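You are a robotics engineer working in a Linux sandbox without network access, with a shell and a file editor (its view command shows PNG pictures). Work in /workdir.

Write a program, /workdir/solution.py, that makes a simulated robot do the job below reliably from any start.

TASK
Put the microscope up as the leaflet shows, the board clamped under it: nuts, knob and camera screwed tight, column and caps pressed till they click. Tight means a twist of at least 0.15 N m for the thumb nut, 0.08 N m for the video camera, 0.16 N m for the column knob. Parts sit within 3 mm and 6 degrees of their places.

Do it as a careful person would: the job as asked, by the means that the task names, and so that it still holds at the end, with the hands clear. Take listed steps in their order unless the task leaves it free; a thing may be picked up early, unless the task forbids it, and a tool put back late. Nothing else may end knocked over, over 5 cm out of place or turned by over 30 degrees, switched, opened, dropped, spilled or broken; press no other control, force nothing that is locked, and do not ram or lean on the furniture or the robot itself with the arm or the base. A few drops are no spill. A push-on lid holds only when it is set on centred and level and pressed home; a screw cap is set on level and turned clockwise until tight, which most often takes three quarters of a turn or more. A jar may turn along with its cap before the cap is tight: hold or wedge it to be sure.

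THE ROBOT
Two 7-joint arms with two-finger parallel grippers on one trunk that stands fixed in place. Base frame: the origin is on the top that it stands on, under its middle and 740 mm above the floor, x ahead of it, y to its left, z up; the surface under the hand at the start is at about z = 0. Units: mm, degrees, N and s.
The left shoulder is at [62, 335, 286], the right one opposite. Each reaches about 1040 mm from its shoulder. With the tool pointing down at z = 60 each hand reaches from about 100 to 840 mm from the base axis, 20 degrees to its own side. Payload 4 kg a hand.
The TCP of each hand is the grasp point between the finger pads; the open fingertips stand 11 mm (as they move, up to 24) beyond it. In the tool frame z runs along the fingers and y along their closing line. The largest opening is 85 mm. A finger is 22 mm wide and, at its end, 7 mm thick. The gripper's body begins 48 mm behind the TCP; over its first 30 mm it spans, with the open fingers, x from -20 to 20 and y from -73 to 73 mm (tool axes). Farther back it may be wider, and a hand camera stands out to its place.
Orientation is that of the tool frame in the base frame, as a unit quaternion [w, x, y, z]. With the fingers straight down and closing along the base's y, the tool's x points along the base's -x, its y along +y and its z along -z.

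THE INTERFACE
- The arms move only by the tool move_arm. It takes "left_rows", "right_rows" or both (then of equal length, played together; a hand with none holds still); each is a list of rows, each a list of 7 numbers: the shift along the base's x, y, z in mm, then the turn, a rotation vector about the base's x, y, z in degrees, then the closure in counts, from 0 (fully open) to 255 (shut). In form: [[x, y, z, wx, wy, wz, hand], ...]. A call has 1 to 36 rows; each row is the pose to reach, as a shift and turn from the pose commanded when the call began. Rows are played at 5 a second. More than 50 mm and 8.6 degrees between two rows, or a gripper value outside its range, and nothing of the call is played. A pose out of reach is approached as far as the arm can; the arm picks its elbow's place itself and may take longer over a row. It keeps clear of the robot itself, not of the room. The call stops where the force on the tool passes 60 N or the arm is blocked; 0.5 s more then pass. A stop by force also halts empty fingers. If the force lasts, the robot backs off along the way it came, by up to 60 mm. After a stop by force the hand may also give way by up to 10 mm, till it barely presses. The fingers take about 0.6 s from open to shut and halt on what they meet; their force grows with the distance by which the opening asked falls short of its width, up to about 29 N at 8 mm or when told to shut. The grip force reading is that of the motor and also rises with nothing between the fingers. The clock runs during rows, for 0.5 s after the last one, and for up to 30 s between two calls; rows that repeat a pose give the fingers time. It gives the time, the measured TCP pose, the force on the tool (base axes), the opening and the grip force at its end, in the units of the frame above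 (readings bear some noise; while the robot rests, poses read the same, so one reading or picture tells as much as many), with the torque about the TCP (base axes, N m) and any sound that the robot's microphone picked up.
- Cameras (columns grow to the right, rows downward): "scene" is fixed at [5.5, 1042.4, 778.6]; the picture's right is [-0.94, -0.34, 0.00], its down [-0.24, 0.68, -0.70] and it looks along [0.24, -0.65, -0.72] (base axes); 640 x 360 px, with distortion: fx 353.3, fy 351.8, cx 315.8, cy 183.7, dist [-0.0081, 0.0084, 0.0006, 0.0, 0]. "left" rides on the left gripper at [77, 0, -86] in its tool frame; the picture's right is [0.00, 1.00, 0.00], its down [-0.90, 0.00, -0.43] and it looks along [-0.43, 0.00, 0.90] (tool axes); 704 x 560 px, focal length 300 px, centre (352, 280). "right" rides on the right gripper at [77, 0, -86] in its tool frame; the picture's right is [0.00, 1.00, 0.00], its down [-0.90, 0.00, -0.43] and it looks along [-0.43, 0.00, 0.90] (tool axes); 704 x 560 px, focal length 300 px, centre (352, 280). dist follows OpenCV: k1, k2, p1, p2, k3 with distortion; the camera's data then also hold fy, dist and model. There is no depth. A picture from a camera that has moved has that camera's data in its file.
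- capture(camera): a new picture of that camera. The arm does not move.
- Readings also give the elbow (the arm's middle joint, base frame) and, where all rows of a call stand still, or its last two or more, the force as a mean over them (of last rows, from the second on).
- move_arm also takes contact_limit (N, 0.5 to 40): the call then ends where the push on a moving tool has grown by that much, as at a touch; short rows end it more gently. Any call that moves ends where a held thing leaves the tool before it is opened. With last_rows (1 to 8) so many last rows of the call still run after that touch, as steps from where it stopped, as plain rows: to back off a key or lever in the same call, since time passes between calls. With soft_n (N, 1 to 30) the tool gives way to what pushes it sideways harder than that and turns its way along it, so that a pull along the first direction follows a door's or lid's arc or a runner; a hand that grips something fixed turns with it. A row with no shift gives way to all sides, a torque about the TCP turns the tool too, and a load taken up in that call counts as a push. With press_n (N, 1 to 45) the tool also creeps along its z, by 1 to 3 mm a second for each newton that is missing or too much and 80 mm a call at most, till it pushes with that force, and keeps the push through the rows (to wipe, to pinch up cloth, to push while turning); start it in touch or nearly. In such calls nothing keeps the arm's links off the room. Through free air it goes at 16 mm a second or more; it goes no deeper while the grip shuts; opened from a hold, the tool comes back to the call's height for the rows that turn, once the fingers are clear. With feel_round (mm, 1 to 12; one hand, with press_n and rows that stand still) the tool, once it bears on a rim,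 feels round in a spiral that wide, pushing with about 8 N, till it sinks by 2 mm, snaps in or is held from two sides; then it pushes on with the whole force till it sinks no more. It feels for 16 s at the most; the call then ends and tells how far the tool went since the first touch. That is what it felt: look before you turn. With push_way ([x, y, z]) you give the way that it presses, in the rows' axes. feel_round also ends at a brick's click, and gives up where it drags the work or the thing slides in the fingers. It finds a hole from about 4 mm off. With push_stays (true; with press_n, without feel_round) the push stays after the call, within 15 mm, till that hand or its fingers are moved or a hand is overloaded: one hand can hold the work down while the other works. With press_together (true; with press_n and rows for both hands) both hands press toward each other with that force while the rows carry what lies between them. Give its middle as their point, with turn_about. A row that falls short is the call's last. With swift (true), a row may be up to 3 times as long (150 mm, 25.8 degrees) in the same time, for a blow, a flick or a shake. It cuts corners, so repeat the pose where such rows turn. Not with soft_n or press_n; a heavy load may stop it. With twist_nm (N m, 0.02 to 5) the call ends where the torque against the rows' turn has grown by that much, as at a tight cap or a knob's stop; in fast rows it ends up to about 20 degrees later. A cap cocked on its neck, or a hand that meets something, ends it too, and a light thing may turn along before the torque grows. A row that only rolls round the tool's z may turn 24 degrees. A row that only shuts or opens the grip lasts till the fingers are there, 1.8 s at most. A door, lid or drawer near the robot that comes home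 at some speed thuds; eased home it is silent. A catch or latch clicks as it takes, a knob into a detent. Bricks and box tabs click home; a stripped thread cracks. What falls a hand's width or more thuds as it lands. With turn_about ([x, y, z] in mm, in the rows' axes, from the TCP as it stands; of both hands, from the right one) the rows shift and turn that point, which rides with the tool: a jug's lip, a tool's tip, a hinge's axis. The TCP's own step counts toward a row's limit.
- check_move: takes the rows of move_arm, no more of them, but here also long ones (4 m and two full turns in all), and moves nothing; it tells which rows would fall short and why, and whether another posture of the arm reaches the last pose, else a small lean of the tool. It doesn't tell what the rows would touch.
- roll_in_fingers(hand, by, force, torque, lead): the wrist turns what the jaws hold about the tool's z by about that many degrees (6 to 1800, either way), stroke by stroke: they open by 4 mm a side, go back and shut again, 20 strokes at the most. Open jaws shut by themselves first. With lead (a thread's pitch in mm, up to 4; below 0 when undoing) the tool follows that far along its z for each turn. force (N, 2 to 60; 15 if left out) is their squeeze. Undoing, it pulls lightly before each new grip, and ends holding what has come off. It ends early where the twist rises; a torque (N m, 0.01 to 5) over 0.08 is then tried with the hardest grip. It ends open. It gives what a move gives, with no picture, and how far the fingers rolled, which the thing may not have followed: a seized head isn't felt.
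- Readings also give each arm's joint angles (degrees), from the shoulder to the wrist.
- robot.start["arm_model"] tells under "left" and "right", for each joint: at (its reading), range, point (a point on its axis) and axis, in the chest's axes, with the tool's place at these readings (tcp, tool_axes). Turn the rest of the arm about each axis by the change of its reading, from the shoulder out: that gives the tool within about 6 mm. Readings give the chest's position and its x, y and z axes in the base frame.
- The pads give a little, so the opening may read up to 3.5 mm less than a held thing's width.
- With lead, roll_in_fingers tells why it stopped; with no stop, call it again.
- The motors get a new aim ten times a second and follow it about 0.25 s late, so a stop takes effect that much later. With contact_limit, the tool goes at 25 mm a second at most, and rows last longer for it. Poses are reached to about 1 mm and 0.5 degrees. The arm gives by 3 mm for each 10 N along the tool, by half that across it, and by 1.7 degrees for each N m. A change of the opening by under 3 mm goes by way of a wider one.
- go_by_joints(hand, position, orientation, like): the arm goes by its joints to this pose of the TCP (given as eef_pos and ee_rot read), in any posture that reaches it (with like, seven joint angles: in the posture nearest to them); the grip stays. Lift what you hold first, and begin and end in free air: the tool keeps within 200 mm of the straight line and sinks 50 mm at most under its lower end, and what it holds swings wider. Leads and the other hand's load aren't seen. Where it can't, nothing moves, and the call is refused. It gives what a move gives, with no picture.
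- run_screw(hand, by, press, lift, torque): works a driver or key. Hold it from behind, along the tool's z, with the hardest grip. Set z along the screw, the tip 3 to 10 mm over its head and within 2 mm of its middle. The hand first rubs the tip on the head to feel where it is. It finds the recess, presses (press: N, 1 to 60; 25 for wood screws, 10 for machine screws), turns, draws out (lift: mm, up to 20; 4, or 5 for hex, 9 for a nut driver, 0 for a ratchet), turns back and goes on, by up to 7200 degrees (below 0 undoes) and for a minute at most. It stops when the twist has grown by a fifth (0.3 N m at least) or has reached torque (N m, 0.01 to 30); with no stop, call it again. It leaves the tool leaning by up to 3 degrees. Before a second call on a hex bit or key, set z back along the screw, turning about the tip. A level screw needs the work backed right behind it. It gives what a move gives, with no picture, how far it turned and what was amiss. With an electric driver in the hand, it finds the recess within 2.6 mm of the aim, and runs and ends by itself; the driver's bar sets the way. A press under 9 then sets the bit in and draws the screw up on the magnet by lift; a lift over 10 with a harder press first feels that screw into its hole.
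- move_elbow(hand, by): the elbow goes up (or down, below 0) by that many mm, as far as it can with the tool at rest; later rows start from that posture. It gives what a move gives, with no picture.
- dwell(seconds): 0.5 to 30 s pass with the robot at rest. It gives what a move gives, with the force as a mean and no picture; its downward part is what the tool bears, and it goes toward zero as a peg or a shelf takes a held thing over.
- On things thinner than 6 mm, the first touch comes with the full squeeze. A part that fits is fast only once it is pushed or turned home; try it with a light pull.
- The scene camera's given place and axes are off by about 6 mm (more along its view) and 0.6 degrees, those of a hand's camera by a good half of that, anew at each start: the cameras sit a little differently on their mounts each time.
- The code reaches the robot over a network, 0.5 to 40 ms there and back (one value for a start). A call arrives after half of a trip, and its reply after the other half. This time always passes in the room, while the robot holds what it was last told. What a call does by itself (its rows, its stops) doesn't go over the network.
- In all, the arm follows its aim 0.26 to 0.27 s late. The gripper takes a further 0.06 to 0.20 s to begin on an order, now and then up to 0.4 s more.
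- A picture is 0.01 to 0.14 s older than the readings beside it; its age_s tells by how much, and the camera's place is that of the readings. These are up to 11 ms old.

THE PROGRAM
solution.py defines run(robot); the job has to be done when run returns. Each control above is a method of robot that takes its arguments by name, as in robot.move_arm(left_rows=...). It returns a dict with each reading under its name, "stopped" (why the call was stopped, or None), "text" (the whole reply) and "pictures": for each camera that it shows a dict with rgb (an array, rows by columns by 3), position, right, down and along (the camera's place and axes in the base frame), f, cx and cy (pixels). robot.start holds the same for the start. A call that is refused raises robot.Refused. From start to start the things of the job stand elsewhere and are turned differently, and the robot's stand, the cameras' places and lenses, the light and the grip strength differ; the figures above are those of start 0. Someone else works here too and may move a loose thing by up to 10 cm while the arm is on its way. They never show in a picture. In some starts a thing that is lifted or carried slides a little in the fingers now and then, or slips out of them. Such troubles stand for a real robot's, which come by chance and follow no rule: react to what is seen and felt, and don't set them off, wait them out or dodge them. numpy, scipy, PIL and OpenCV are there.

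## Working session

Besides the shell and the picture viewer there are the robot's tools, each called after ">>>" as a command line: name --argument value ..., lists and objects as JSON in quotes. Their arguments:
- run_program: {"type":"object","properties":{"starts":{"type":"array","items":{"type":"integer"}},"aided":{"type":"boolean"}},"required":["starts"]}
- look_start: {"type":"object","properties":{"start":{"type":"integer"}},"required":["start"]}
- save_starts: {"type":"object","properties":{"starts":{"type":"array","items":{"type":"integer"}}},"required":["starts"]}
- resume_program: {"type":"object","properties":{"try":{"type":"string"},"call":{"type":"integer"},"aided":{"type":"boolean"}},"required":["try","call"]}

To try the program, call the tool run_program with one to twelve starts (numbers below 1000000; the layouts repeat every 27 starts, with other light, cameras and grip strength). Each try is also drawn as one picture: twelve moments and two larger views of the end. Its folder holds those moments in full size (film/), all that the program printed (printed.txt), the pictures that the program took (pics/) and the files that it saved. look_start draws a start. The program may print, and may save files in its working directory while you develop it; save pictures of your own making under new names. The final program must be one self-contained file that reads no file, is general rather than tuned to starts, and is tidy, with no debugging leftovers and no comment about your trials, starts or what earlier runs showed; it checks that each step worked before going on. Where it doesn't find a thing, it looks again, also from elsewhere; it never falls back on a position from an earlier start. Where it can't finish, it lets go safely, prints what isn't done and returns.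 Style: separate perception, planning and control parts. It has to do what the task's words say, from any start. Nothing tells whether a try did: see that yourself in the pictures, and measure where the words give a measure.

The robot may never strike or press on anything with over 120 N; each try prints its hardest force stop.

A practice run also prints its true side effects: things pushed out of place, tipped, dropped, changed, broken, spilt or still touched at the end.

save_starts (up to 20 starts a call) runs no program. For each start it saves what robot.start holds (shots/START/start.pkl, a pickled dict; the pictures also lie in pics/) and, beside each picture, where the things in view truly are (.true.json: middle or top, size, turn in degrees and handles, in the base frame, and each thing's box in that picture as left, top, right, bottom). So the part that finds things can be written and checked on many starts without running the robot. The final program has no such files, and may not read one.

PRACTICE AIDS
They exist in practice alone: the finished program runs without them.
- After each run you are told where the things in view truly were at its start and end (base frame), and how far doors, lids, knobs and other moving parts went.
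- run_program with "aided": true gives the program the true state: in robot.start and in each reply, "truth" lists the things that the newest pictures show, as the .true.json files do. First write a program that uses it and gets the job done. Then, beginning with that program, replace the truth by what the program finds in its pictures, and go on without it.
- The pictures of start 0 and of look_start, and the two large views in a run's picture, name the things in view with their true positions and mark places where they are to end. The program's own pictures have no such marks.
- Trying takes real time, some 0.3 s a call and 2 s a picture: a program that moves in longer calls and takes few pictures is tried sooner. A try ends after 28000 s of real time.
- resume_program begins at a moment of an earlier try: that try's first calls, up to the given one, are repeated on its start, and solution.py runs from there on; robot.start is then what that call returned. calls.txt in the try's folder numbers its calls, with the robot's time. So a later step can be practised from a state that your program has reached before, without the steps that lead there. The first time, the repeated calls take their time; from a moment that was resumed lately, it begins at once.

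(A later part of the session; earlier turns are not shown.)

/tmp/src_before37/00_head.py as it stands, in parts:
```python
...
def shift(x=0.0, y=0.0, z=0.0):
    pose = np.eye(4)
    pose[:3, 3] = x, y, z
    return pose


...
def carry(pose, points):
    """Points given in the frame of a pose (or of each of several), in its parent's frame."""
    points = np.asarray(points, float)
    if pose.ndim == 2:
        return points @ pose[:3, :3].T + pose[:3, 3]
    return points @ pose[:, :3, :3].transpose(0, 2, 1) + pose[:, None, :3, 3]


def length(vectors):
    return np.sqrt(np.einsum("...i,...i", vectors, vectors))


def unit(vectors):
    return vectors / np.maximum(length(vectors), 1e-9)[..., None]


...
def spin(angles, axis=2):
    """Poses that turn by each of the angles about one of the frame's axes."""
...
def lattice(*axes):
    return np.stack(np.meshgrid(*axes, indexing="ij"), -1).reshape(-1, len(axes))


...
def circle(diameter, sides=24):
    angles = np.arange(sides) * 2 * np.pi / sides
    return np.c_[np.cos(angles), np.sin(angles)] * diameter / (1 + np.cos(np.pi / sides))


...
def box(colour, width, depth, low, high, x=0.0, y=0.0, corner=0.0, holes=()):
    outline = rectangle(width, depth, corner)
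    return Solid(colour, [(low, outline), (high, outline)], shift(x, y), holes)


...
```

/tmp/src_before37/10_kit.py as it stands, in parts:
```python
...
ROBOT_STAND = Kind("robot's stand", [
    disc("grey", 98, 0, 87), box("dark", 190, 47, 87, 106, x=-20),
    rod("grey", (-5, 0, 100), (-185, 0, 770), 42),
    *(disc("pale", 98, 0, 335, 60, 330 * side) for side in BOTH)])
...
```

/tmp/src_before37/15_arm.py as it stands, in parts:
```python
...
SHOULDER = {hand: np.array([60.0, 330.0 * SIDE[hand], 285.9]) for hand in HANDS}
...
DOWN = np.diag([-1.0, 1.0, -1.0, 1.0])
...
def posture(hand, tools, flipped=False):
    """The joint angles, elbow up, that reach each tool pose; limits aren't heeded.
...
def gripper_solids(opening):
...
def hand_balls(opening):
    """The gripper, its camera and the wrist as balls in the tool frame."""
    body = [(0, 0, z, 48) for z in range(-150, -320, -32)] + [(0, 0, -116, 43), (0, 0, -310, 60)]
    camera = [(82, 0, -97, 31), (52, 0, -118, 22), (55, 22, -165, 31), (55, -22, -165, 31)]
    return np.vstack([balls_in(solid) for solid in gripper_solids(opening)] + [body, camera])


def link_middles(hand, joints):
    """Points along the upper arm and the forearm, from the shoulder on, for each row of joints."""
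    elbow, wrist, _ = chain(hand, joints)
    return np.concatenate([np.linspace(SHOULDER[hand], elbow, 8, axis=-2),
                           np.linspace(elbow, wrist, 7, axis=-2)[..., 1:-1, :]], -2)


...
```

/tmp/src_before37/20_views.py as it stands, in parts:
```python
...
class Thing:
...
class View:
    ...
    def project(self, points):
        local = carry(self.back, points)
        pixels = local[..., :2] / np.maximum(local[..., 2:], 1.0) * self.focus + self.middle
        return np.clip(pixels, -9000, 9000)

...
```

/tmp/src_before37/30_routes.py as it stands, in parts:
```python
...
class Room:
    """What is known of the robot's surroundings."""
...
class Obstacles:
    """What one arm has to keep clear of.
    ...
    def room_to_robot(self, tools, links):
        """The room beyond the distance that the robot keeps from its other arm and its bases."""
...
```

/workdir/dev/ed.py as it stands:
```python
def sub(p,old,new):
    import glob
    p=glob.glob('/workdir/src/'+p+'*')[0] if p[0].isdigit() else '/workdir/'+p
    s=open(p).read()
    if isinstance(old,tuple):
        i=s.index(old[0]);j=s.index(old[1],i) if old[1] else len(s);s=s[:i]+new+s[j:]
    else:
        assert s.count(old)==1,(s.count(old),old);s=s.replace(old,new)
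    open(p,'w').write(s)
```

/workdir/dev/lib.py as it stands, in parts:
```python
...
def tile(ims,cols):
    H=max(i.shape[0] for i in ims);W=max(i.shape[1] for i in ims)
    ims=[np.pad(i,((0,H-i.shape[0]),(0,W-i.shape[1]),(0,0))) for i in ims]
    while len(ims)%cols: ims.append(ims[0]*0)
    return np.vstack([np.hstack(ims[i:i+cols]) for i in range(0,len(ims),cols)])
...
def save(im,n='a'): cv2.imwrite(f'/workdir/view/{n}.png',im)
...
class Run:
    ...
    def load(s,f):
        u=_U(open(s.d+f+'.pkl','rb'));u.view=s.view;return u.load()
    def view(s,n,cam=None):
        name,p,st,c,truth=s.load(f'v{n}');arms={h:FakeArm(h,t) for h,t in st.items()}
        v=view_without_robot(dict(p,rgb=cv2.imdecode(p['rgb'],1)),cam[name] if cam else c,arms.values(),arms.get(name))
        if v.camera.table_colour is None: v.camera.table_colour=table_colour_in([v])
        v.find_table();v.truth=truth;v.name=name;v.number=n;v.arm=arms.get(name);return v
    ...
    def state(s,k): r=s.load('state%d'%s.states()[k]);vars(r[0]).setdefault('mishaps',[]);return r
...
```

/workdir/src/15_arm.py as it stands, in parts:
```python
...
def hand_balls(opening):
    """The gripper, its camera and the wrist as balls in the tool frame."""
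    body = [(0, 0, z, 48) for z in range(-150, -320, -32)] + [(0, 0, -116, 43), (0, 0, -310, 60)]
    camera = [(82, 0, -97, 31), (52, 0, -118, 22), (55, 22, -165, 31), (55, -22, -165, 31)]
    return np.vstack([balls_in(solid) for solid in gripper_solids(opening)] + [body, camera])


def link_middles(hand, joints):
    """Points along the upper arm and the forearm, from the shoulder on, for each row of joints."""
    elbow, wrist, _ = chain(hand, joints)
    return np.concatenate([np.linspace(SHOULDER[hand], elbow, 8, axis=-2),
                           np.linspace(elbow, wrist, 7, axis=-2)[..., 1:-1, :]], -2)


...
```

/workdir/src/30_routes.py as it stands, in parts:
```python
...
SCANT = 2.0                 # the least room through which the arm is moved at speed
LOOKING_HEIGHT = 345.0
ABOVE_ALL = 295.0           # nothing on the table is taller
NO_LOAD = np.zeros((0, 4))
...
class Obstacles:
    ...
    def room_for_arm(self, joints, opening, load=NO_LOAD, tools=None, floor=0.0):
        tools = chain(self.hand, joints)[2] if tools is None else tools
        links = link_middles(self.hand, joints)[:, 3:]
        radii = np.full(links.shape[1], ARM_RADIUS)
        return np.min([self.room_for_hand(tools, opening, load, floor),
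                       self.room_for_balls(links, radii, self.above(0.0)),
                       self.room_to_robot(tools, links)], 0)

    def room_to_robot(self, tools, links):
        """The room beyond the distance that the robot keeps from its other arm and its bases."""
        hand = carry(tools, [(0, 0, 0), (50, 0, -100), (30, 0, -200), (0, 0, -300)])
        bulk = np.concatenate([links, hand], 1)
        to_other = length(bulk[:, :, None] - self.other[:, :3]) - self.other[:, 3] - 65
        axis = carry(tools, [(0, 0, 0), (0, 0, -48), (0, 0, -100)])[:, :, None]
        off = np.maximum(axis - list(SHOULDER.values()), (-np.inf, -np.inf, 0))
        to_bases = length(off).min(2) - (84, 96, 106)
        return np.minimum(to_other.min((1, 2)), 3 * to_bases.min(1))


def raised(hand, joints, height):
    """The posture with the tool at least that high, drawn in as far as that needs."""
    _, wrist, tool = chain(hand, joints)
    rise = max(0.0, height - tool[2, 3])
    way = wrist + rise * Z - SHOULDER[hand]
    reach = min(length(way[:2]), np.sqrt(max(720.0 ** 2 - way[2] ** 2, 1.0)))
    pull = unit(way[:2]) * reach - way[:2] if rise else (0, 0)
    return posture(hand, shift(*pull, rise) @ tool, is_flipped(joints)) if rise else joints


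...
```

```bash
cd /workdir && cat > /tmp/a.py <<'EOF'
exec(open('/workdir/dev/lib.py').read())
import re
R=Run('038_start413');ims=[]
B=box('dark',*map(float,sys.argv[1:]))
for n in (4,5,6,7):
    v=R.view(n);T=R.load(f'v{n}')[2]['left'][1];c=v.project(carry(T,(0,0,-90)));k=3.2
    M=np.array([[k,0,300-k*c[0]],[0,k,250-k*c[1]]]);im=cv2.warpAffine(v.rgb[:,:,::-1].copy(),M,(600,500),flags=cv2.INTER_CUBIC);im=(255*(im/255.)**.6).astype(np.uint8)
    f=lambda P:tuple(int(x) for x in v.project(carry(T,P))@M[:,:2].T+M[:,2])
    for e in B.edges: cv2.line(im,f(e[0]),f(e[1]),(0,255,0),1)
    for b in hand_balls(85):
        if b[3]>20: cv2.circle(im,f(b[:3]),int(k*300*b[3]/length(carry(T,b[:3])-v.eye)),(255,0,255),1)
    ims.append(im)
save(tile(ims,2))
S=SHOULDER['left']*(1,1,0);ob=Obstacles(Room(None,[Thing(ROBOT_STAND,np.eye(4))]),'right')
for l in open('runs/038_start413/log.txt'):
    if l.startswith('CM'):
        yaw,d,tilt,h=map(int,l.split()[1:5]);m=re.search(r'\(row (\d+): ([^;]*); short by ([\d.]+)',l)
        rs=np.arange(170,64,-1.);ts=np.array([shift(*S)@spin(d)@shift(r,0,h)@spin(tilt,1)@spin(yaw+180)@DOWN for r in rs]);J=posture('right',ts)
        room=ob.room_to_robot(ts,link_middles('right',J)[:,3:]);mine=rs[room>1.2].min(initial=999)
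        if m and 'meet' in m[2] and yaw in (0,90,-90): print(yaw,d,tilt,h,173-3*int(m[1])+float(m[3]),m[2][-5:],mine,end=' | ')
EOF
python /tmp/a.py 22 30 -118 -83 -49
```

```text
0 5 0 29 113.0 r arm 123.0 | 0 5 0 100 112.0  body 121.0 | 0 5 7 29 102.0  body 95.0 | 0 5 7 100 102.0  body 95.0 | 0 5 15 29 89.0  body 85.0 | 0 5 15 100 89.0  body 85.0 | 0 -45 0 29 113.0 r arm 121.0 | 0 -45 0 100 111.0  body 121.0 | 0 -45 7 29 98.0  body 95.0 | 0 -45 7 100 99.0  body 95.0 | 0 -45 15 29 86.0  body 85.0 | 0 -45 15 100 86.0  body 85.0 | 0 -80 0 29 106.0  body 122.0 | 0 -80 0 100 108.0  body 123.0 | 0 -80 7 29 95.0  body 95.0 | 0 -80 7 100 96.0  body 95.0 | 0 -80 15 29 82.0  body 85.0 | 0 -80 15 100 84.0  body 85.0 | 90 5 0 29 134.0  body 123.0 | 90 5 0 100 134.0  body 121.0 | 90 5 7 29 128.0  body 95.0 | 90 5 7 100 128.0  body 95.0 | 90 5 15 29 121.0  body 85.0 | 90 5 15 100 121.0  body 85.0 | 90 -45 0 29 129.0  body 121.0 | 90 -45 0 100 130.0  body 121.0 | 90 -45 7 29 124.0  body 95.0 | 90 -45 7 100 124.0  body 95.0 | 90 -45 15 29 117.0  body 85.0 | 90 -45 15 100 117.0  body 85.0 | 90 -45 30 29 105.0  body 85.0 | 90 -45 30 100 105.0  body 85.0 | 90 -80 0 29 127.0  body 122.0 | 90 -80 0 100 127.0  body 123.0 | 90 -80 7 29 122.0  body 95.0 | 90 -80 7 100 122.0  body 95.0 | 90 -80 15 29 114.0  body 85.0 | 90 -80 15 100 115.0  body 85.0 | 90 -80 30 29 103.0  body 85.0 | 90 -80 30 100 103.0  body 85.0 | -90 5 0 29 133.0  body 123.0 | -90 5 0 100 133.0  body 121.0 | -90 5 7 29 128.0  body 95.0 | -90 5 7 100 128.0  body 95.0 | -90 5 15 29 121.0  body 85.0 | -90 5 15 100 121.0  body 85.0 | -90 -45 0 29 130.0  body 121.0 | -90 -45 0 100 130.0  body 121.0 | -90 -45 7 29 124.0  body 95.0 | -90 -45 7 100 124.0  body 95.0 | -90 -45 15 29 117.0  body 85.0 | -90 -45 15 100 117.0  body 85.0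 | -90 -45 30 29 105.0  body 85.0 | -90 -45 30 100 105.0  body 85.0 | -90 -80 0 29 127.0  body 122.0 | -90 -80 0 100 127.0  body 123.0 | -90 -80 7 29 122.0  body 95.0 | -90 -80 7 100 122.0  body 95.0 | -90 -80 15 29 114.0  body 85.0 | -90 -80 15 100 115.0  body 85.0 | -90 -80 30 29 103.0  body 85.0 | -90 -80 30 100 103.0  body 85.0 | 
```

View /workdir/view/a.png

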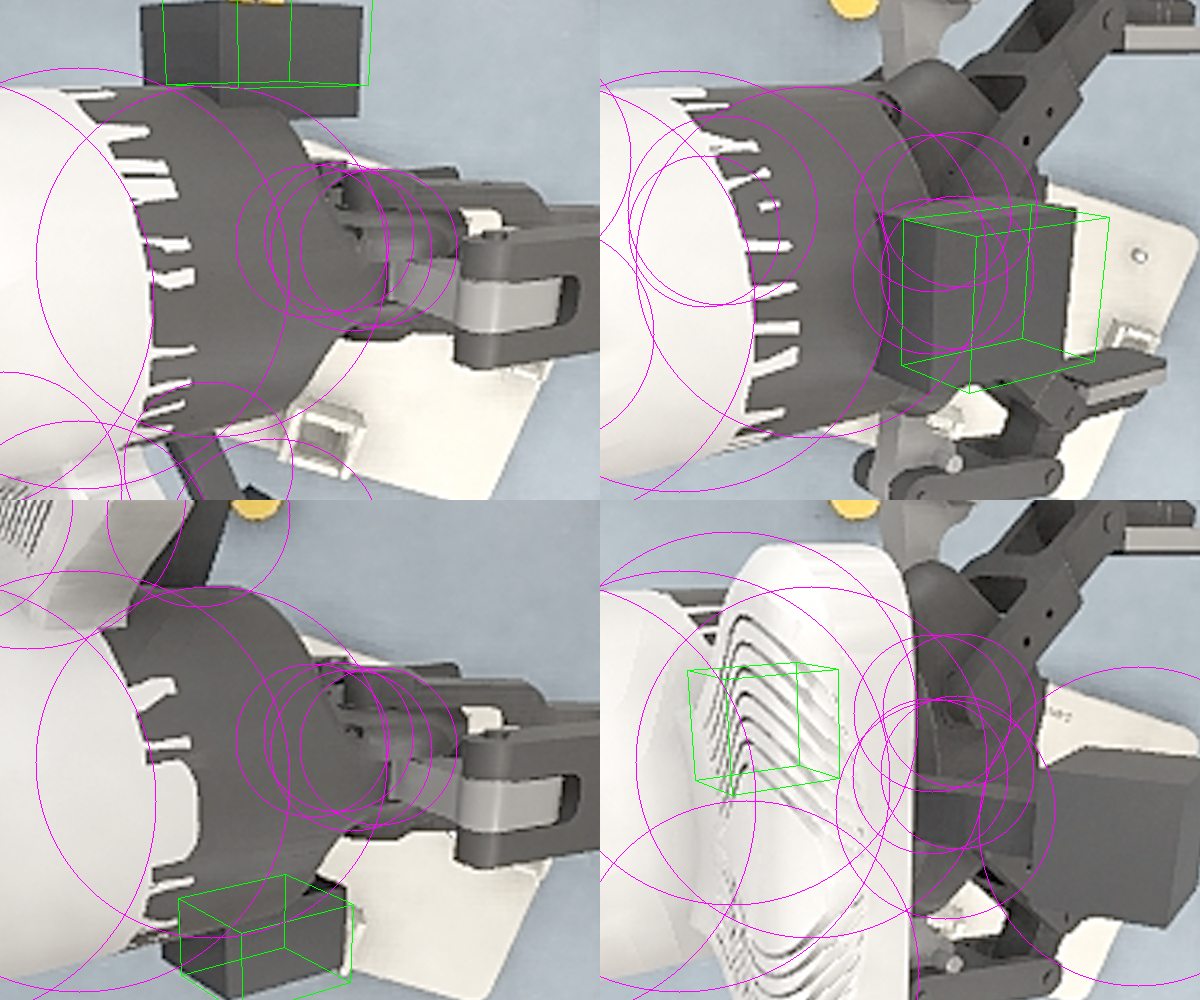

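```bash
cd /workdir && python - <<'EOF'
exec(open('dev/ed.py').read())
sub('15',('''    """The gripper, its camera and the wrist as balls''','def link_middles'),'''    """The gripper, the wrist, the camera and the box opposite it as balls in the tool frame."""
    wrist = [(0, 0, z, 48) for z in range(-150, -320, -32)] + [(0, 0, -116, 43), (0, 0, -310, 60)]
    camera = [(82, 0, -97, 31), (52, 0, -118, 22), (55, 22, -165, 31), (55, -22, -165, 31)]
    casing = [(-44, 0, -103, 18), *lattice((-50, -38), (-11, 11), (-91, -115), [12])]
    return np.vstack([*map(balls_in, gripper_solids(opening)), wrist, camera, casing])


''')
sub('30','self.room_to_robot(tools, links)], 0)','self.room_to_robot(tools, links, opening)], 0)')
sub('30','def room_to_robot(self, tools, links):','def room_to_robot(self, tools, links, opening):')
sub('30',('        axis = carry(tools, [(0, 0, 0), (0, 0, -48)','def raised'),'''        balls = hand_balls(round(opening))
        balls = balls[balls[:, 0] > -30]        # the robot doesn't count the box opposite the camera
        off = carry(tools, balls[:, :3])[:, :, None] - list(SHOULDER.values())
        to_bases = length(np.maximum(off, (-np.inf, -np.inf, 0))).min(2) - balls[:, 3] - KEEP_OUT
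        return np.minimum(to_other.min((1, 2)), 3 * to_bases.min(1))


''')
sub('30','LOOKING_HEIGHT = 345.0\n','KEEP_OUT = 74.0             # the robot keeps its hands so far from the axes of its bases\nLOOKING_HEIGHT = 345.0\n')
EOF
cat > /tmp/a.py <<'EOF'
exec(open('/workdir/dev/lib.py').read())
R=Run('038_start413');ims=[];cams=Run('037_start413').state(0)[4]
for n in (4,5,6,7):
    v=R.view(n,cams);T=R.load(f'v{n}')[2]['left'][1];c=v.project(carry(T,(10,0,-110)));k=1.5
    M=np.array([[k,0,250-k*c[0]],[0,k,200-k*c[1]]]);im=cv2.warpAffine(v.rgb[:,:,::-1].copy(),M,(500,400),flags=cv2.INTER_CUBIC);im=(255*(im/255.)**.8).astype(np.uint8)
    m=np.zeros((400,500),np.uint8);U=unit(np.random.randn(600,3))
    for b in hand_balls(85): cv2.fillConvexPoly(m,cv2.convexHull((v.project(carry(T,b[:3]+b[3]*U))@M[:,:2].T+M[:,2]).round().astype(np.int32)),1)
    cv2.drawContours(im,cv2.findContours(m,cv2.RETR_LIST,cv2.CHAIN_APPROX_NONE)[0],-1,(255,0,255),1);ims.append(im)
save(tile(ims,2))
EOF
python /tmp/a.py; ./sm 037_start320 "doesn't go into" | head -30
```

```text
right side lamp: the part doesn't go into its place
 held v95 side lamp True marks 0.46 0.44 0.47 0.45 delta [0.1 0.6 0 0.5 -0.1 0.1]
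 measure v95 foot True marks 0.53 0.60 0.03 delta [0.1 0 0 0 0 -0.1]
 lowered side lamp to 17.9 side [-4.3 3.9]
 held v96 side lamp True marks 0.44 0.44 0.41 0.44 delta [0 0.4 0.1 0.4 0 0.1]
 measure v96 foot True marks 0.53 0.66 delta [-0.2 -0.1 0 0 0 0.1]
 lowered side lamp to 18.9 side [-0.2 6.2]
 held v97 side lamp True marks 0.43 0.43 0.43 0.43 delta [0 0.5 0 0.4 0.1 0.2]
 measure v97 foot True marks 0.55 0.67 delta [0.2 0.5 0 0 0 -0.1]
 lowered side lamp to 20.1 side [0.7 6]
 held v98 side lamp True marks 0.47 0.44 0.37 0.37 delta [0.1 0.5 0.2 0.5 -0.1 0.2]
 measure v98 foot True marks 0.65 delta [-0.8 -0.9 0 0 0 2.2]
 lowered side lamp to 21.0 side [-3.9 4.3]
 held v99 side lamp True marks 0.48 0.41 0.48 0.40 delta [0 0.5 -0.1 0.4 -0.1 0.1]
 measure v99 foot True marks 0.68 delta [-0.6 0.4 0 0 0 0.4]
 lowered side lamp to 21.2 side [4.6 2.9]
 held v100 side lamp True marks 0.45 0.39 0.49 0.36 delta [-0.2 0.4 -0.2 0.4 0.2 0.1]
 measure v100 foot True marks 0.65 delta [-0.3 -0.1 0 0 0 -0.1]
 lowered side lamp to 23.1 side [-0.5 -5.6]
 held v101 side lamp True marks 0.48 0.43 0.45 0.44 delta [-0.1 0.4 -0.4 0.2 0.1 0.2]
 measure v101 foot True marks 0.60 0.14 delta [1.8 -0.3 0 0 0 -0.2]
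 lowered side lamp to 1.3 side [-0.1 -0.2]
== right side lamp call 1642 t 2592 cpu 146
 PLAN right side lamp left cost 10.0 w 18 z [6 31 -95] tip [-23.4 1.7 56] from [348.8 457.1 52.2] 3s
 sits v102 side lamp True marks 0.52 0.52 0.52 0.44 0.44 delta [0.3 -0.1 0 -1.1 -2.6 -1.3]
 again v102 side lamp True marks delta [0.3 -0.1 0 -1.1 -2.6 -1.3]
 held v103 side lamp True marks 0.35 0.35 0.31 0.30 delta [0.1 0.1 1.3 0.4 0 0.1]
 measure v103 foot True marks 0.56 0.02 delta [-0.7 0.1 0 0 0 -0.3]
 lowered side lamp to -1.9 side [1.2 -0.9]
 measure v104 foot True marks 0.63 0.08 delta [-0.1 -0.1 0 0 0.1 0.1]
```

View /workdir/view/a.png

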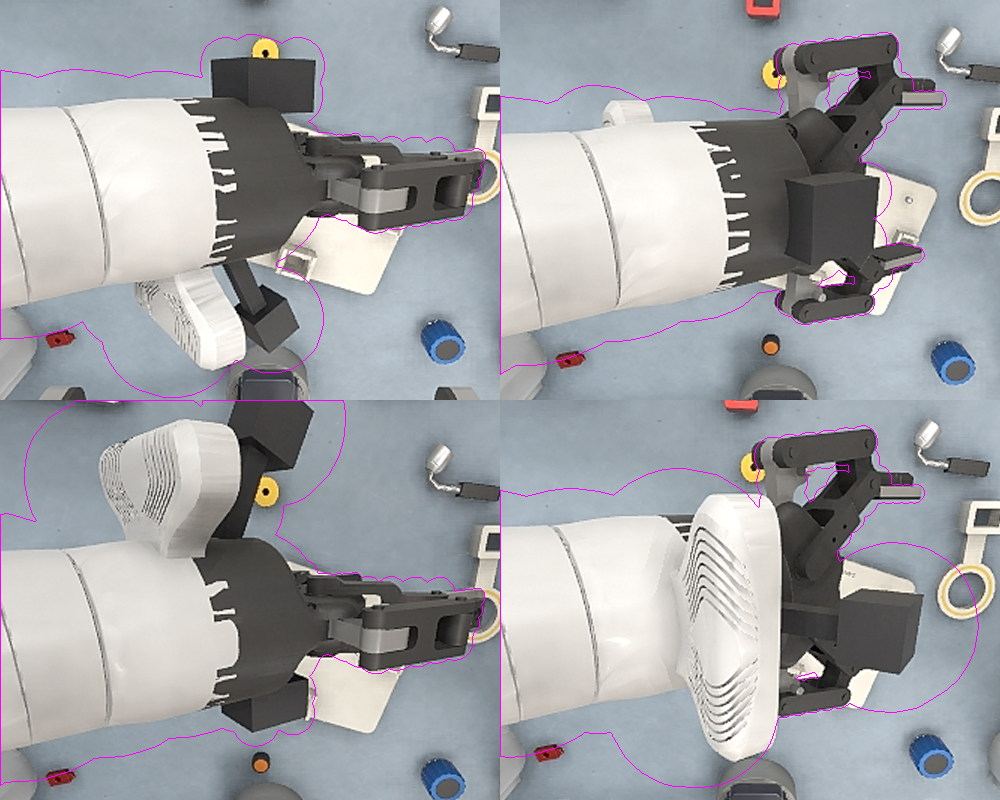

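```bash
cd /workdir; ls; wc -l src/*.py; cat mk; cat dev/trace.py
```

```text
ctx
dev
dims.txt
lg
mk
pics
runs
shots
sm
solution.py
src
start0
tr
view
   239 src/00_head.py
   299 src/10_kit.py
   120 src/15_arm.py
   264 src/20_views.py
   117 src/23_fit.py
   232 src/25_find.py
   191 src/27_track.py
   200 src/30_routes.py
   327 src/35_grasps.py
   232 src/40_control.py
   150 src/45_skills.py
   401 src/50_job.py
  2772 total
#!/bin/bash
# mk [resume state file] [stop at step]
cd /workdir; { cat src/[0-9]*.py; echo; echo "RESUME='${1:+/workdir/runs/}$1';STOP_AT='$2';DROP=${DROP:-0};TMAX=${TMAX:-2900}"; cat dev/trace.py; } > solution.py; python -c "import solution" && python -m pyflakes solution.py 2>/dev/null | grep -v "imported but"
true


import pickle,sys,time,os,copyreg,traceback,io
np.set_printoptions(precision=1,suppress=True,linewidth=200)
_NAMED={**{k:v for k,v in list(globals().items()) if isinstance(v,Kind)},**{'S_'+s.name:s for p in PHASES for s in p},**{c.__name__:c for c in (Thing,Room,Table,Camera,Assembly,Berth,Grasp,Stance)}}
_IDS={id(v):k for k,v in _NAMED.items()}
class _P(pickle.Pickler):
    def persistent_id(s,o): return ('view',o.number) if isinstance(o,View) else _IDS.get(id(o))
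class _U(pickle.Unpickler):
    def persistent_load(s,k): return s.view(k[1]) if isinstance(k,tuple) else _NAMED[k]
def _dump(o,f):
    with open(f,'wb') as h: _P(h).dump(o)
def _delta(a,b): d=inverse(a)@b;return np.r_[d[:3,3],turn_vector(d)]
def _wrap(owner,name,fn):
    get=owner.get if isinstance(owner,dict) else lambda n:getattr(owner,n)
    old=get(name);new=lambda *a,**k:fn(old,*a,**k)
    owner.__setitem__(name,new) if isinstance(owner,dict) else setattr(owner,name,new)
class _Robot:
    def __init__(s,r): s.r=r;s.start=r.start;s.Refused=r.Refused;s.n=0;s.t=0;s.truth=None
    def __getattr__(s,name):
        def f(**k):
            try: o=getattr(s.r,name)(**k)
            except s.Refused as e: print('  REFUSED',name,np.array(k.get('like',0)),e);raise
            s.n+=1
            if o.get('truth') and name=='capture': s.truth=o['truth']
            if name!='capture':
                h=k.get('hand') or ('left' if 'left_rows' in k else 'right');s.t=o['time_s'];rows=k.get(h+'_rows')
                print('   #%d %.0f %s'%(s.n,s.t,h[0]),(str(len(rows))+'x'+str(np.array(rows[-1])).replace('  ',' ').replace('  ',' ')) if rows else 'J',' '.join('%s=%s'%(a[:5],b) for a,b in k.items() if np.isscalar(b) and a!='hand'),'->',np.array(o[h+'_eef_pos']),'F',np.array(o[h+'_force']),'Tz %.2f op %.1f g%.0f q3 %.0f'%(o[h+'_torque'][2],o[h+'_opening'],o[h+'_grip_force'],o[h+'_joint angles'][2]),('TOUCH' if 'as much as was asked' in (o.get('stopped') or '') else 'TWIST' if 'torque grew' in (o.get('stopped') or '') else (o.get('stopped') or '')[:150].split('hand): ')[-1][:60]),repr(o['heard']) if o.get('heard') else '')
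            return o
        return f
def _install(R):
    os.makedirs('rec',exist_ok=True);G=globals();count=[0]
    def view_of(old,body,name,p):
        v=old(body,name,p);count[0]+=1;v.number=count[0]
        q=dict(p,rgb=cv2.imencode('.png',np.asarray(p['rgb']))[1])
        _dump((name,q,{h:(a.joints,a.pose,a.opening) for h,a in body.arms.items()},body.cameras[name],R.truth),'rec/v%d.pkl'%v.number);return v
    _wrap(Body,'view_of',view_of)
    def saved(name,idx):
        def f(old,*a):
            _dump(a,'rec/%s%d.pkl'%(name,a[idx].number));t=a[0].foot if name=='measure' else a[0];p=a[1] if name=='sits' else t.pose;r=old(*a)
            print('  ',name,'v%d'%a[idx].number,t.kind.name,r,'marks',' '.join('%.2f'%m for m in marks),'delta',_delta(p,t.pose));marks.clear();return r
        return f
    marks=[];tried=[]
    _wrap(G,'mark_in',lambda old,*a:(marks.append(old(*a)),marks[-1])[1])
    _wrap(G,'find_again',saved('again',1));_wrap(G,'find_held',saved('held',1));_wrap(G,'find_placed',saved('sits',2));_wrap(Assembly,'measure',saved('measure',1))
    def exact(old,A,b,v,s):
        r=old(A,b,v,s)
        if b.host and b.host is not A.foot: print('   exact',b.host.kind.name,_delta(b.pose,r))
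        return r
    _wrap(Assembly,'exact',exact)
    def lower(old,arm,*a,**kw):
        k=arm.part.kind.name;r=old(arm,*a,**kw);print('   lowered',k,'to %.1f'%r,'side',(arm.pose-a[0])[:2,3]);return r
    _wrap(G,'lower_into',lower)
    def plan(old,room,hands,parts,goal,*a):
        t=time.process_time();tr=old(room,hands,parts,goal,*a)
        if tr: print('  PLAN',goal.step.name,'' if tr.goal is goal else 'VIA '+str(tr.goal.pose[:3,3]),tr.hand,'cost %.1f w %.0f'%(tr.cost,tr.grasp.width),'z',(tr.grasp.tool[:3,2]*100).round(),'tip',carry(tr.grasp.tool,(0,0,fingertip(tr.grasp.width))),'from',tr.part.centre,'%.0fs'%(time.process_time()-t))
        return tr
    _wrap(G,'plan_transfer',plan)
    def advance(old,job,step):
        print('== %s call %d t %.0f cpu %.0f'%(step.name,R.n,R.t,time.process_time()))
        _dump((job.room,job.assembly,job.done,job.last_seen,job.body.cameras,{h:a.closure for h,a in job.body.arms.items()}),'rec/state%d.pkl'%R.n)
        tried.append(step)
        if step.name==STOP_AT or R.t>TMAX or time.process_time()>600 or tried.count(step)>7: raise SystemExit
        return old(job,step)
    _wrap(Job,'advance',advance)
    def fallen(old,kind,views,*a):
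        if not views: return []
        _dump((kind,views)+a,'rec/fallen%d.pkl'%views[-1].number);t=time.process_time();r=old(kind,views,*a);print('   fallen v%d x%d'%(views[-1].number,len(views)),*['%.2f %s %s;'%(m,t.centre.round(),(10*t.pose[2,:3]).round()) for t,m in r[:2]],'%.0fs'%(time.process_time()-t));marks.clear();return r
    _wrap(G,'find_fallen',fallen)
    if DROP:
        rng=np.random.default_rng(int(abs(R.start['left_eef_pos'][0])*10));dropped=set()
        def drop(arm):
            if arm.part and arm.part.kind not in dropped and rng.random()<DROP:
                dropped.add(arm.part.kind);print('  DROP',arm.part.kind.name,arm.part.centre)
                R.move_arm(**{arm.hand+'_rows':[[0]*6+[int(max(0,3*(85-arm.opening-10)))]]});arm.play([arm.pose]);arm.play([arm.pose]*2)
        _wrap(Arm,'follow',lambda old,arm,route:all(old(arm,[j]) and not drop(arm) for j in route))
    def seek(old,s,kind,near,*a):
        r=old(s,kind,near,*a);print('  SEEK',kind.name,near,'v%d'%count[0],r and (r.centre,r.pose[2,:3]));return r
    _wrap(Scout,'seek',seek)
    if RESUME:
        def begin(old,job):
            room,job.assembly,job.done,job.last_seen,job.body.cameras,cl=_U(open(RESUME,'rb')).load();vars(job.room).update(vars(room))
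            for t in job.room.things:
                if t.kind.reversible and t.pose[2,2]<-.9: t.pose=t.pose@shift(z=24)@spin(180,0)
            for h in cl: job.body.arms[h].closure=cl[h]
        _wrap(Job,'begin',begin)
_run=run
def run(robot):
    out=sys.stdout;sys.stdout=open('log.txt','w',buffering=1);R=_Robot(robot);_install(R)
    try: _run(R)
    except SystemExit: pass
    except Exception: traceback.print_exc(file=sys.stdout)
    print('END t %.0f cpu %.0f mb %d'%(R.t,time.process_time(),__import__('resource').getrusage(0).ru_maxrss/1024));sys.stdout=out;print(*[l[:40].strip() for l in open('log.txt').readlines()[-2:]])
```

```bash
cd /workdir; cat src/50_job.py
```

```text
# ======================================================================================
# The job
# ======================================================================================

TRIES_PER_STEP = 14


class Scout:
    """Takes the hand cameras round the table to learn where things are."""

    def __init__(self, body):
        self.body, self.room = body, body.room
        self.views = []         # those of the survey
        self.finds = []         # where parts were found that no hand has got hold of since

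    def view_from(self, hand, joints):
        """A view from a posture, or None if that isn't over the table or has no room."""
        if self.room.table.depth_of(chain(hand, joints)[2][:3, 3]) < -40:
            return None
        arm = self.body.use(hand)
        return self.body.look(arm) if self.body.visit(arm, joints) else None

    def survey(self):
        """Finds the table, the kit on it and whatever else stands there."""
        body, room, views = self.body, self.room, self.views
        for arm in body.arms.values():
            arm.rise(max(0.0, LOOKING_HEIGHT - arm.pose[2, 3]))
        for offset in (0.0, 0.5):
            for hand in ("right", "left"):
                for joints in survey_postures(hand, offset):
                    views += filter(None, [self.view_from(hand, joints)])
                    room.table = Table(body.first_views + views)
            things = find_kit(views, room.table)
            kinds = [thing.kind for thing in things]
            if all(kinds.count(kind) == count for kind, count in LAID_OUT.items() if kind is not LEAFLET):
                break
        for thing in things:
            room.things += [Thing(kind, thing.pose @ place)
                            for kind, place in COMES_WITH.get(thing.kind, [(thing.kind, np.eye(4))])]
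        room.clutter, room.surveyed = find_clutter(views, room.table, room.things), True

    def views_round(self, place, height, hands):
        """Views of a place from up to four sides, taken with the tool about so high above it."""
        postures = {hand: postures_round(hand, place, height) for hand in hands}
        postures = {hand: [side[self.body.has_room(self.body.arms[hand], side)] for side in sides]
                    for hand, sides in postures.items()}
        hand = max(hands, key=lambda hand: sum(map(len, postures[hand])) / 8 - self.body.tolls()[hand])
        arm = self.body.use(hand)
        return [self.body.look(arm) for side in postures[hand]
                if any(self.body.travel(arm, joints) for joints in side[:3])]

    def sweeps(self, near, hands):
        """Sets of views, each with a place that it shows: first round one, then ever farther off."""
        yield self.views_round(near * (1, 1, 0), LOOKING_HEIGHT - 40, hands), near
        stops = [(hand, joints) for hand in hands for offset in (0.0, 0.5)
                 for joints in survey_postures(hand, offset)]
        places = np.array([chain(*stop)[2][:3, 3] for stop in stops])
        left = [k for k in np.argsort(length(places - near)) if self.room.table.depth_of(places[k]) > -40]
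        while left:
            own = [k for k in left if stops[k][0] == stops[left[0]][0]]
            group = sorted(own, key=lambda k: length(places[k] - places[own[0]]))[:4]
            left = [k for k in left if k not in group]
            yield list(filter(None, [self.view_from(*stops[k]) for k in group])), places[group].mean(0)

    def seek_foot(self, near, hand):
        for views, _ in self.sweeps(near, [hand]):
            for foot, mark in Finder(views, self.room.table).find(FOOT, 1, []) if views else ():
                if mark > CONVINCING:
                    return foot
        raise DeadEnd("the foot isn't to be found")

    def sightings(self, kind, near, guesses, hands):
        """Whatever looks like a part that has gone astray, with the views that show it.

        What stood there already at the survey comes last."""
        old = []
        for views, place in self.sweeps(near, hands):
            for thing, mark in find_fallen(kind, views, self.room, place, guesses):
                aside = length((thing.centre - near)[:2]) > 30
                if aside and (agreement(thing, self.views) or 0.0) > mark / 3:
                    old.append((mark, thing, views))
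                else:
                    yield thing, views
        yield from (entry[1:] for entry in sorted(old, key=lambda entry: -entry[0])[:8])

    def seek(self, kind, near, guesses):
        """Looks for a part that has gone astray, and makes sure of it from close by."""
        hands = [hand for hand in HANDS if self.body.cameras[hand].calibrated] or HANDS
        checked = []
        for rough, views in self.sightings(kind, near, guesses, hands):
            place = rough.centre
            if sum(length(place - spot) < 40 for spot in 2 * checked + self.finds) > 1:
                continue
            checked.append(place)
            views = self.views_round(place, 90 + kind.radius, hands) or views
            for thing, mark in find_fallen(kind, views, self.room, place, [rough.pose], 50.0)[:1]:
                if mark > RECOGNISED:
                    self.finds.append(thing.centre)
                    return thing
        return None


class Job:
    """Fits the parts one by one and mends what goes wrong on the way."""

    def __init__(self, robot):
        self.body = Body(robot)
        self.room, self.scout = self.body.room, Scout(self.body)
        self.assembly = None
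        self.done = []
        self.last_seen = {}     # for each kind, the part that went astray as it was last known
        self.turns = {}         # for each step, how far its part has been screwed on
        self.aim = None         # the tool pose that was last aimed for

    def carry_out(self):
        self.begin()
        for phase in PHASES:
            self.work_through(phase)
            try:
                self.make_room()
            except Trouble as trouble:
                print(f"making room: {trouble}")
                self.recover(trouble)

    def begin(self):
        self.scout.survey()
        feet = [thing for thing in self.room.things if thing.kind is FOOT]
        if not feet:
            raise Trouble("the foot isn't to be found")
        self.assembly = Assembly(feet[0])

    def work_through(self, phase):
        """Does the steps of one phase; one that is barred for now is put off."""
        step, put_off = None, []
        for tries_left in range(TRIES_PER_STEP * len(phase), -1, -1):
            left = [step for step in phase if step not in self.done]
            if not left:
                return
            if step not in left:
                step = min(left, key=put_off.count)
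            if not tries_left:
                raise DeadEnd(f"the {step.name} couldn't be fitted")
            try:
                self.advance(step)
            except Trouble as trouble:
                print(f"{step.name}: {trouble}")
                self.recover(trouble)
                if isinstance(trouble, NoWay):
                    put_off.append(step)
                    step = None

    def advance(self, step):
        """Does a step, or at least brings its part to where the next try can do it."""
        goal, fitted = self.assembly.berth_for(step), self.assembly.parts
        parts = [] if step in fitted else self.loose(goal)
        for part in parts:
            if is_at(part, goal.pose) and not (step.clicks or step.thread):
                fitted[step], part.pose = part, goal.pose
        if step not in fitted:
            transfer = (plan_transfer(self.room, self.body.tolls(), parts, goal)
                        or self.change_sides(parts, goal))
            if not transfer:
                self.forget(parts[-1])
                raise NoWay("no hand can bring the part to its place")
            self.place(self.take(transfer), transfer.goal)
        if step in fitted:
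            if step.thread:
                self.tighten(fitted[step], goal)
            self.done.append(step)
            self.room.mishaps.clear()
            print(f"{step.name}: done")

    def change_sides(self, parts, goal):
        """Plans to move the fitted lamp over if the loose one can get only into its socket."""
        for step in set(steps_with(LAMP)) & set(self.done) if goal.kind is LAMP else ():
            twin, berth = self.assembly.parts[step], self.assembly.berth_for(step)
            twin.pose = goal.pose
            helps = plan_transfer(self.room, self.body.tolls(), parts, berth)
            twin.pose = berth.pose
            transfer = helps and plan_transfer(self.room, self.body.tolls(), [twin], goal)
            if transfer:
                del self.assembly.parts[step]
                self.done.remove(step)
                return transfer
        return None

    def forget(self, part):
        self.room.things.remove(part)
        self.last_seen[part.kind] = part

    def loose(self, berth):
        """The parts for a berth that aren't fitted yet; seeks one if one is missing."""
        kind = berth.kind
        if sum(thing.kind is kind for thing in self.room.things) < LAID_OUT.get(kind, 1):
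            last = self.last_seen.get(kind, Thing(kind, berth.pose))
            on_its_way = [shift(z=rise) @ berth.pose for rise in np.arange(0, berth.travel + 5, 10)]
            self.room.things += filter(None, [self.scout.seek(kind, last.centre, [last.pose, *on_its_way])])
        parts = [thing for thing in self.room.besides(*self.assembly.things) if thing.kind is kind]
        if not parts:
            raise DeadEnd(f"the {kind.name} isn't to be found")
        return parts

    def take(self, transfer):
        """Picks a part up; gives the arm that holds it."""
        part, grasp, stance = transfer.part, transfer.grasp, transfer.take
        arm, hold, expected = self.body.use(transfer.hand), stance.likeness @ grasp.tool, part.pose
        self.aim = part.pose @ hold
        self.body.stand_off(arm, self.aim, stance)
        seen = find_again(part, self.body.look(arm), self.room.table, self.room.besides(part))
        if max(gap(part.pose, expected)) > 8:
            raise Moved("the part lies differently than it was seen")
        arm.open_to(stance.opening)
        if not close_in(arm, part.pose @ hold, grasp.width):
            withdraw(arm, stance.opening)
            if not seen:
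                raise Lost(part, "the part is neither to be seen nor to be felt where it was")
            raise Trouble("the fingers didn't get hold of the part")
        self.scout.finds.clear()
        off = inverse(part.pose @ hold) @ arm.pose
        hold = hold @ shift(off[0, 3], 0, off[2, 3]) @ spin(turn_vector(off)[1], 1)
        arm.part, arm.grasp = part, Grasp(hold, grasp.width)
        if not lift_out(arm, transfer.source.travel):
            withdraw(arm, stance.opening)
            raise Trouble("the part doesn't come free")
        return arm

    def check_grasp(self, arm):
        """Measures how the part sits in the fingers, twice if it has slid. Gives the last view."""
        for last in (False, True):
            view, expected = self.body.look(arm), arm.part.pose
            seen = find_held(arm.part, view, arm.pose, arm.opening)
            if last or seen and max(gap(arm.part.pose, expected)) < 6:
                arm.grasp = Grasp(inverse(arm.part.pose) @ arm.pose, arm.grasp.width)
                return view
            arm.rise(40.0, WALK, contact_limit=TOUCH)

    def hover(self, arm, berth):
        """Holds the part over a berth and measures both. Gives the stance and the part's goal."""
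        for _ in range(4):
            approach = Approach(self.body.obstacles(arm), berth, leeway=LEAST_ROOM)
            stance = approach.stance(arm.grasp, is_flipped(arm.joints))
            if not stance:
                raise Trouble("the part can't be put in its place as it is held")
            self.aim = berth.pose @ stance.likeness @ arm.grasp.tool
            self.body.go(arm, shift(z=berth.travel + HOVER) @ self.aim, stance.joints)
            view = self.check_grasp(arm)
            if berth.host in self.assembly.things and not self.assembly.measure(view, self.room):
                self.find_assembly(arm)
            elif max(gap(self.aim, berth.pose @ stance.likeness @ arm.grasp.tool)) < 6:
                return stance, self.assembly.exact(berth, view, self.room.things) @ stance.likeness
        raise Trouble("the part and its place can't be brought in line")

    def find_assembly(self, arm):
        self.assembly.move_to(self.scout.seek_foot(self.assembly.foot.centre, arm.hand).pose)

    def place(self, arm, berth):
        """Puts the held part into a berth, lets go and checks that it sits there."""
        part, step = arm.part, berth.step
        for _ in range(3):
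            stance, goal = self.hover(arm, berth)
            if self.insert(arm, berth, stance, goal):
                break
            if not lift_out(arm, max(0.0, goal[2, 3] + berth.travel - part.pose[2, 3])):
                if gap(part.pose, goal)[0] < 3 * SEATED:
                    break       # it has caught after all
                withdraw(arm, stance.opening)
                raise Trouble("the part has jammed on its way")
        else:
            raise Trouble("the part doesn't go into its place")
        withdraw(arm, stance.opening)
        if not step:
            part.pose = goal
            return
        view = self.body.look(arm)
        self.assembly.measure(view, self.room)
        goal = self.assembly.exact(berth, view, self.room.things) @ stance.likeness
        if not (step.clicks or step.thread):
            if not find_placed(part, goal, view, self.room.besides(part)):
                raise Lost(part, "the part isn't to be seen in its place")
            if not is_at(part, goal):
                raise Trouble("the part doesn't sit in its place")
        part.pose = berth.pose
        self.assembly.parts[step] = part

    def insert(self, arm, berth, stance, goal):
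        """Lowers the held part to its goal and fastens it as far as one grasp can."""
        arm.clicked = False
        height = lower_into(arm, goal @ arm.grasp.tool, berth.travel, feel=bool(berth.host))
        if berth.host and height < -MISSED and not arm.clicked:
            return False
        if berth.thread:
            self.turns[berth.step] = start_thread(arm, goal, stance.stroke, berth.thread)
            return self.turns[berth.step] > 0
        falls_home = berth.travel / 2 if berth.travel > 20 else np.clip(berth.travel / 2, SEATED, 4.5)
        arrived = height < falls_home or not berth.host
        if arrived and berth.step and berth.step.clicks:
            arrived = press_home(arm)
        arm.ease()
        return arrived

    def come_to(self, part, berth):
        """Brings a hand before a fitted part. Gives the plan for gripping it, and its berth's pose."""
        transfer = Planner(self.room, self.body.tolls(), part).transfer(berth, berth, 2 * DEAR)
        if not transfer:
            raise NoWay(f"no hand can get at the {part.kind.name}")
        arm, hold = self.body.use(transfer.hand), transfer.take.likeness @ transfer.grasp.tool
        self.aim = berth.pose @ hold
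        self.body.stand_off(arm, self.aim, transfer.take)
        view = self.body.look(arm)
        if not self.assembly.measure(view, self.room):
            self.find_assembly(arm)
            raise Trouble("the microscope wasn't where it was seen")
        if max(gap(berth.pose @ hold, self.aim)) > 8:
            raise Moved("the microscope stands differently than it was seen")
        arm.open_to(transfer.take.opening)
        return transfer, self.assembly.exact(berth, view, self.room.things)

    def make_room(self):
        """Draws the foot aside by its stage plate if the screen would have no room."""
        way, step = way_aside(self.room, self.assembly), steps_with(STAGE)[0]
        if way is None:
            return
        transfer, pose = self.come_to(self.assembly.parts[step], self.assembly.berth_for(step))
        arm, grasp = self.body.arms[transfer.hand], transfer.grasp
        if close_in(arm, pose @ transfer.take.likeness @ grasp.tool, grasp.width):
            start = arm.pose
            arm.glide(shift(*way) @ start, CREEP, contact_limit=25.0)
            self.assembly.move_to(arm.pose @ inverse(start) @ self.assembly.foot.pose)
        withdraw(arm, transfer.take.opening)
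        self.assembly.measure(self.body.look(arm), self.room)

    def tighten(self, part, berth):
        """Screws down a part that has been started on its thread."""
        transfer, axis = self.come_to(part, berth)
        arm, stance, width = self.body.arms[transfer.hand], transfer.take, transfer.grasp.width
        hold, step, thread = stance.likeness @ transfer.grasp.tool, berth.step, berth.thread
        tight = False
        if close_in(arm, shift(z=-thread.depth_after(self.turns[step])) @ axis @ hold, width):
            tight, self.turns[step] = screw_down(arm, axis, axis @ hold, stance, width, thread,
                                                 self.turns[step])
            fast = tight or arm.shut_on(width) and (thread.press or holds_fast(arm))
        else:
            fast = arm.opening > width / 2
        withdraw(arm, stance.opening)
        if not fast:
            del self.assembly.parts[step]
            raise Lost(part, "the part has come off its thread")
        part.pose = berth.pose @ shift(z=-thread.depth_after(self.turns[step]))
        if not tight:
            raise Trouble("the part didn't get tight")

    def recover(self, trouble):
        """Gets the hands empty and the picture of the room right after a trouble."""
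        if isinstance(trouble, Lost):
            self.forget(trouble.part)
        elif not isinstance(trouble, (Moved, NoWay)) and self.aim is not None:
            self.room.mishaps.append(self.aim)
        for arm in self.body.arms.values():
            try:
                if arm.part:
                    self.set_down(arm)
            except Lost as lost:
                self.forget(lost.part)
            if arm.closure == SHUT:
                arm.rise(HOVER, WALK)
                arm.open_to(arm.grasp.width if arm.grasp else WIDE_OPEN)

    def set_down(self, arm):
        """Leaves the held part at a free place; if it can't rest there, just as it is held."""
        part, planner = arm.part, Planner(self.room, {}, arm.part)
        berths = (berth for berth in planner.stopovers
                  if planner.approach(arm.hand, berth).stance(arm.grasp, is_flipped(arm.joints)))
        for berth in itertools.islice(berths, 3):
            try:
                return self.place(arm, berth)
            except Trouble as trouble:
                if not arm.part:
                    raise Lost(part, str(trouble)) from None
        for spot in planner.free_spots(3):
            tool = shift(*spot + (part.kind.radius + HOVER) * Z - part.centre) @ arm.pose
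            if self.body.visit(arm, posture(arm.hand, tool, is_flipped(arm.joints))):
                break
        let_down(arm)
        return self.forget(part)

    def finish(self):
        for arm in self.body.arms.values():
            self.body.park(arm)


def run(robot):
    job = Job(robot)
    for stage in (job.carry_out, job.finish):
        try:
            stage()
        except (Trouble, DeadEnd) as trouble:
            print(f"Giving up: {trouble}.")
    missing = [step.name for step in STEPS if step not in job.done]
    print(f"Not done: {', '.join(missing)}." if missing else "The microscope is put up.")
```

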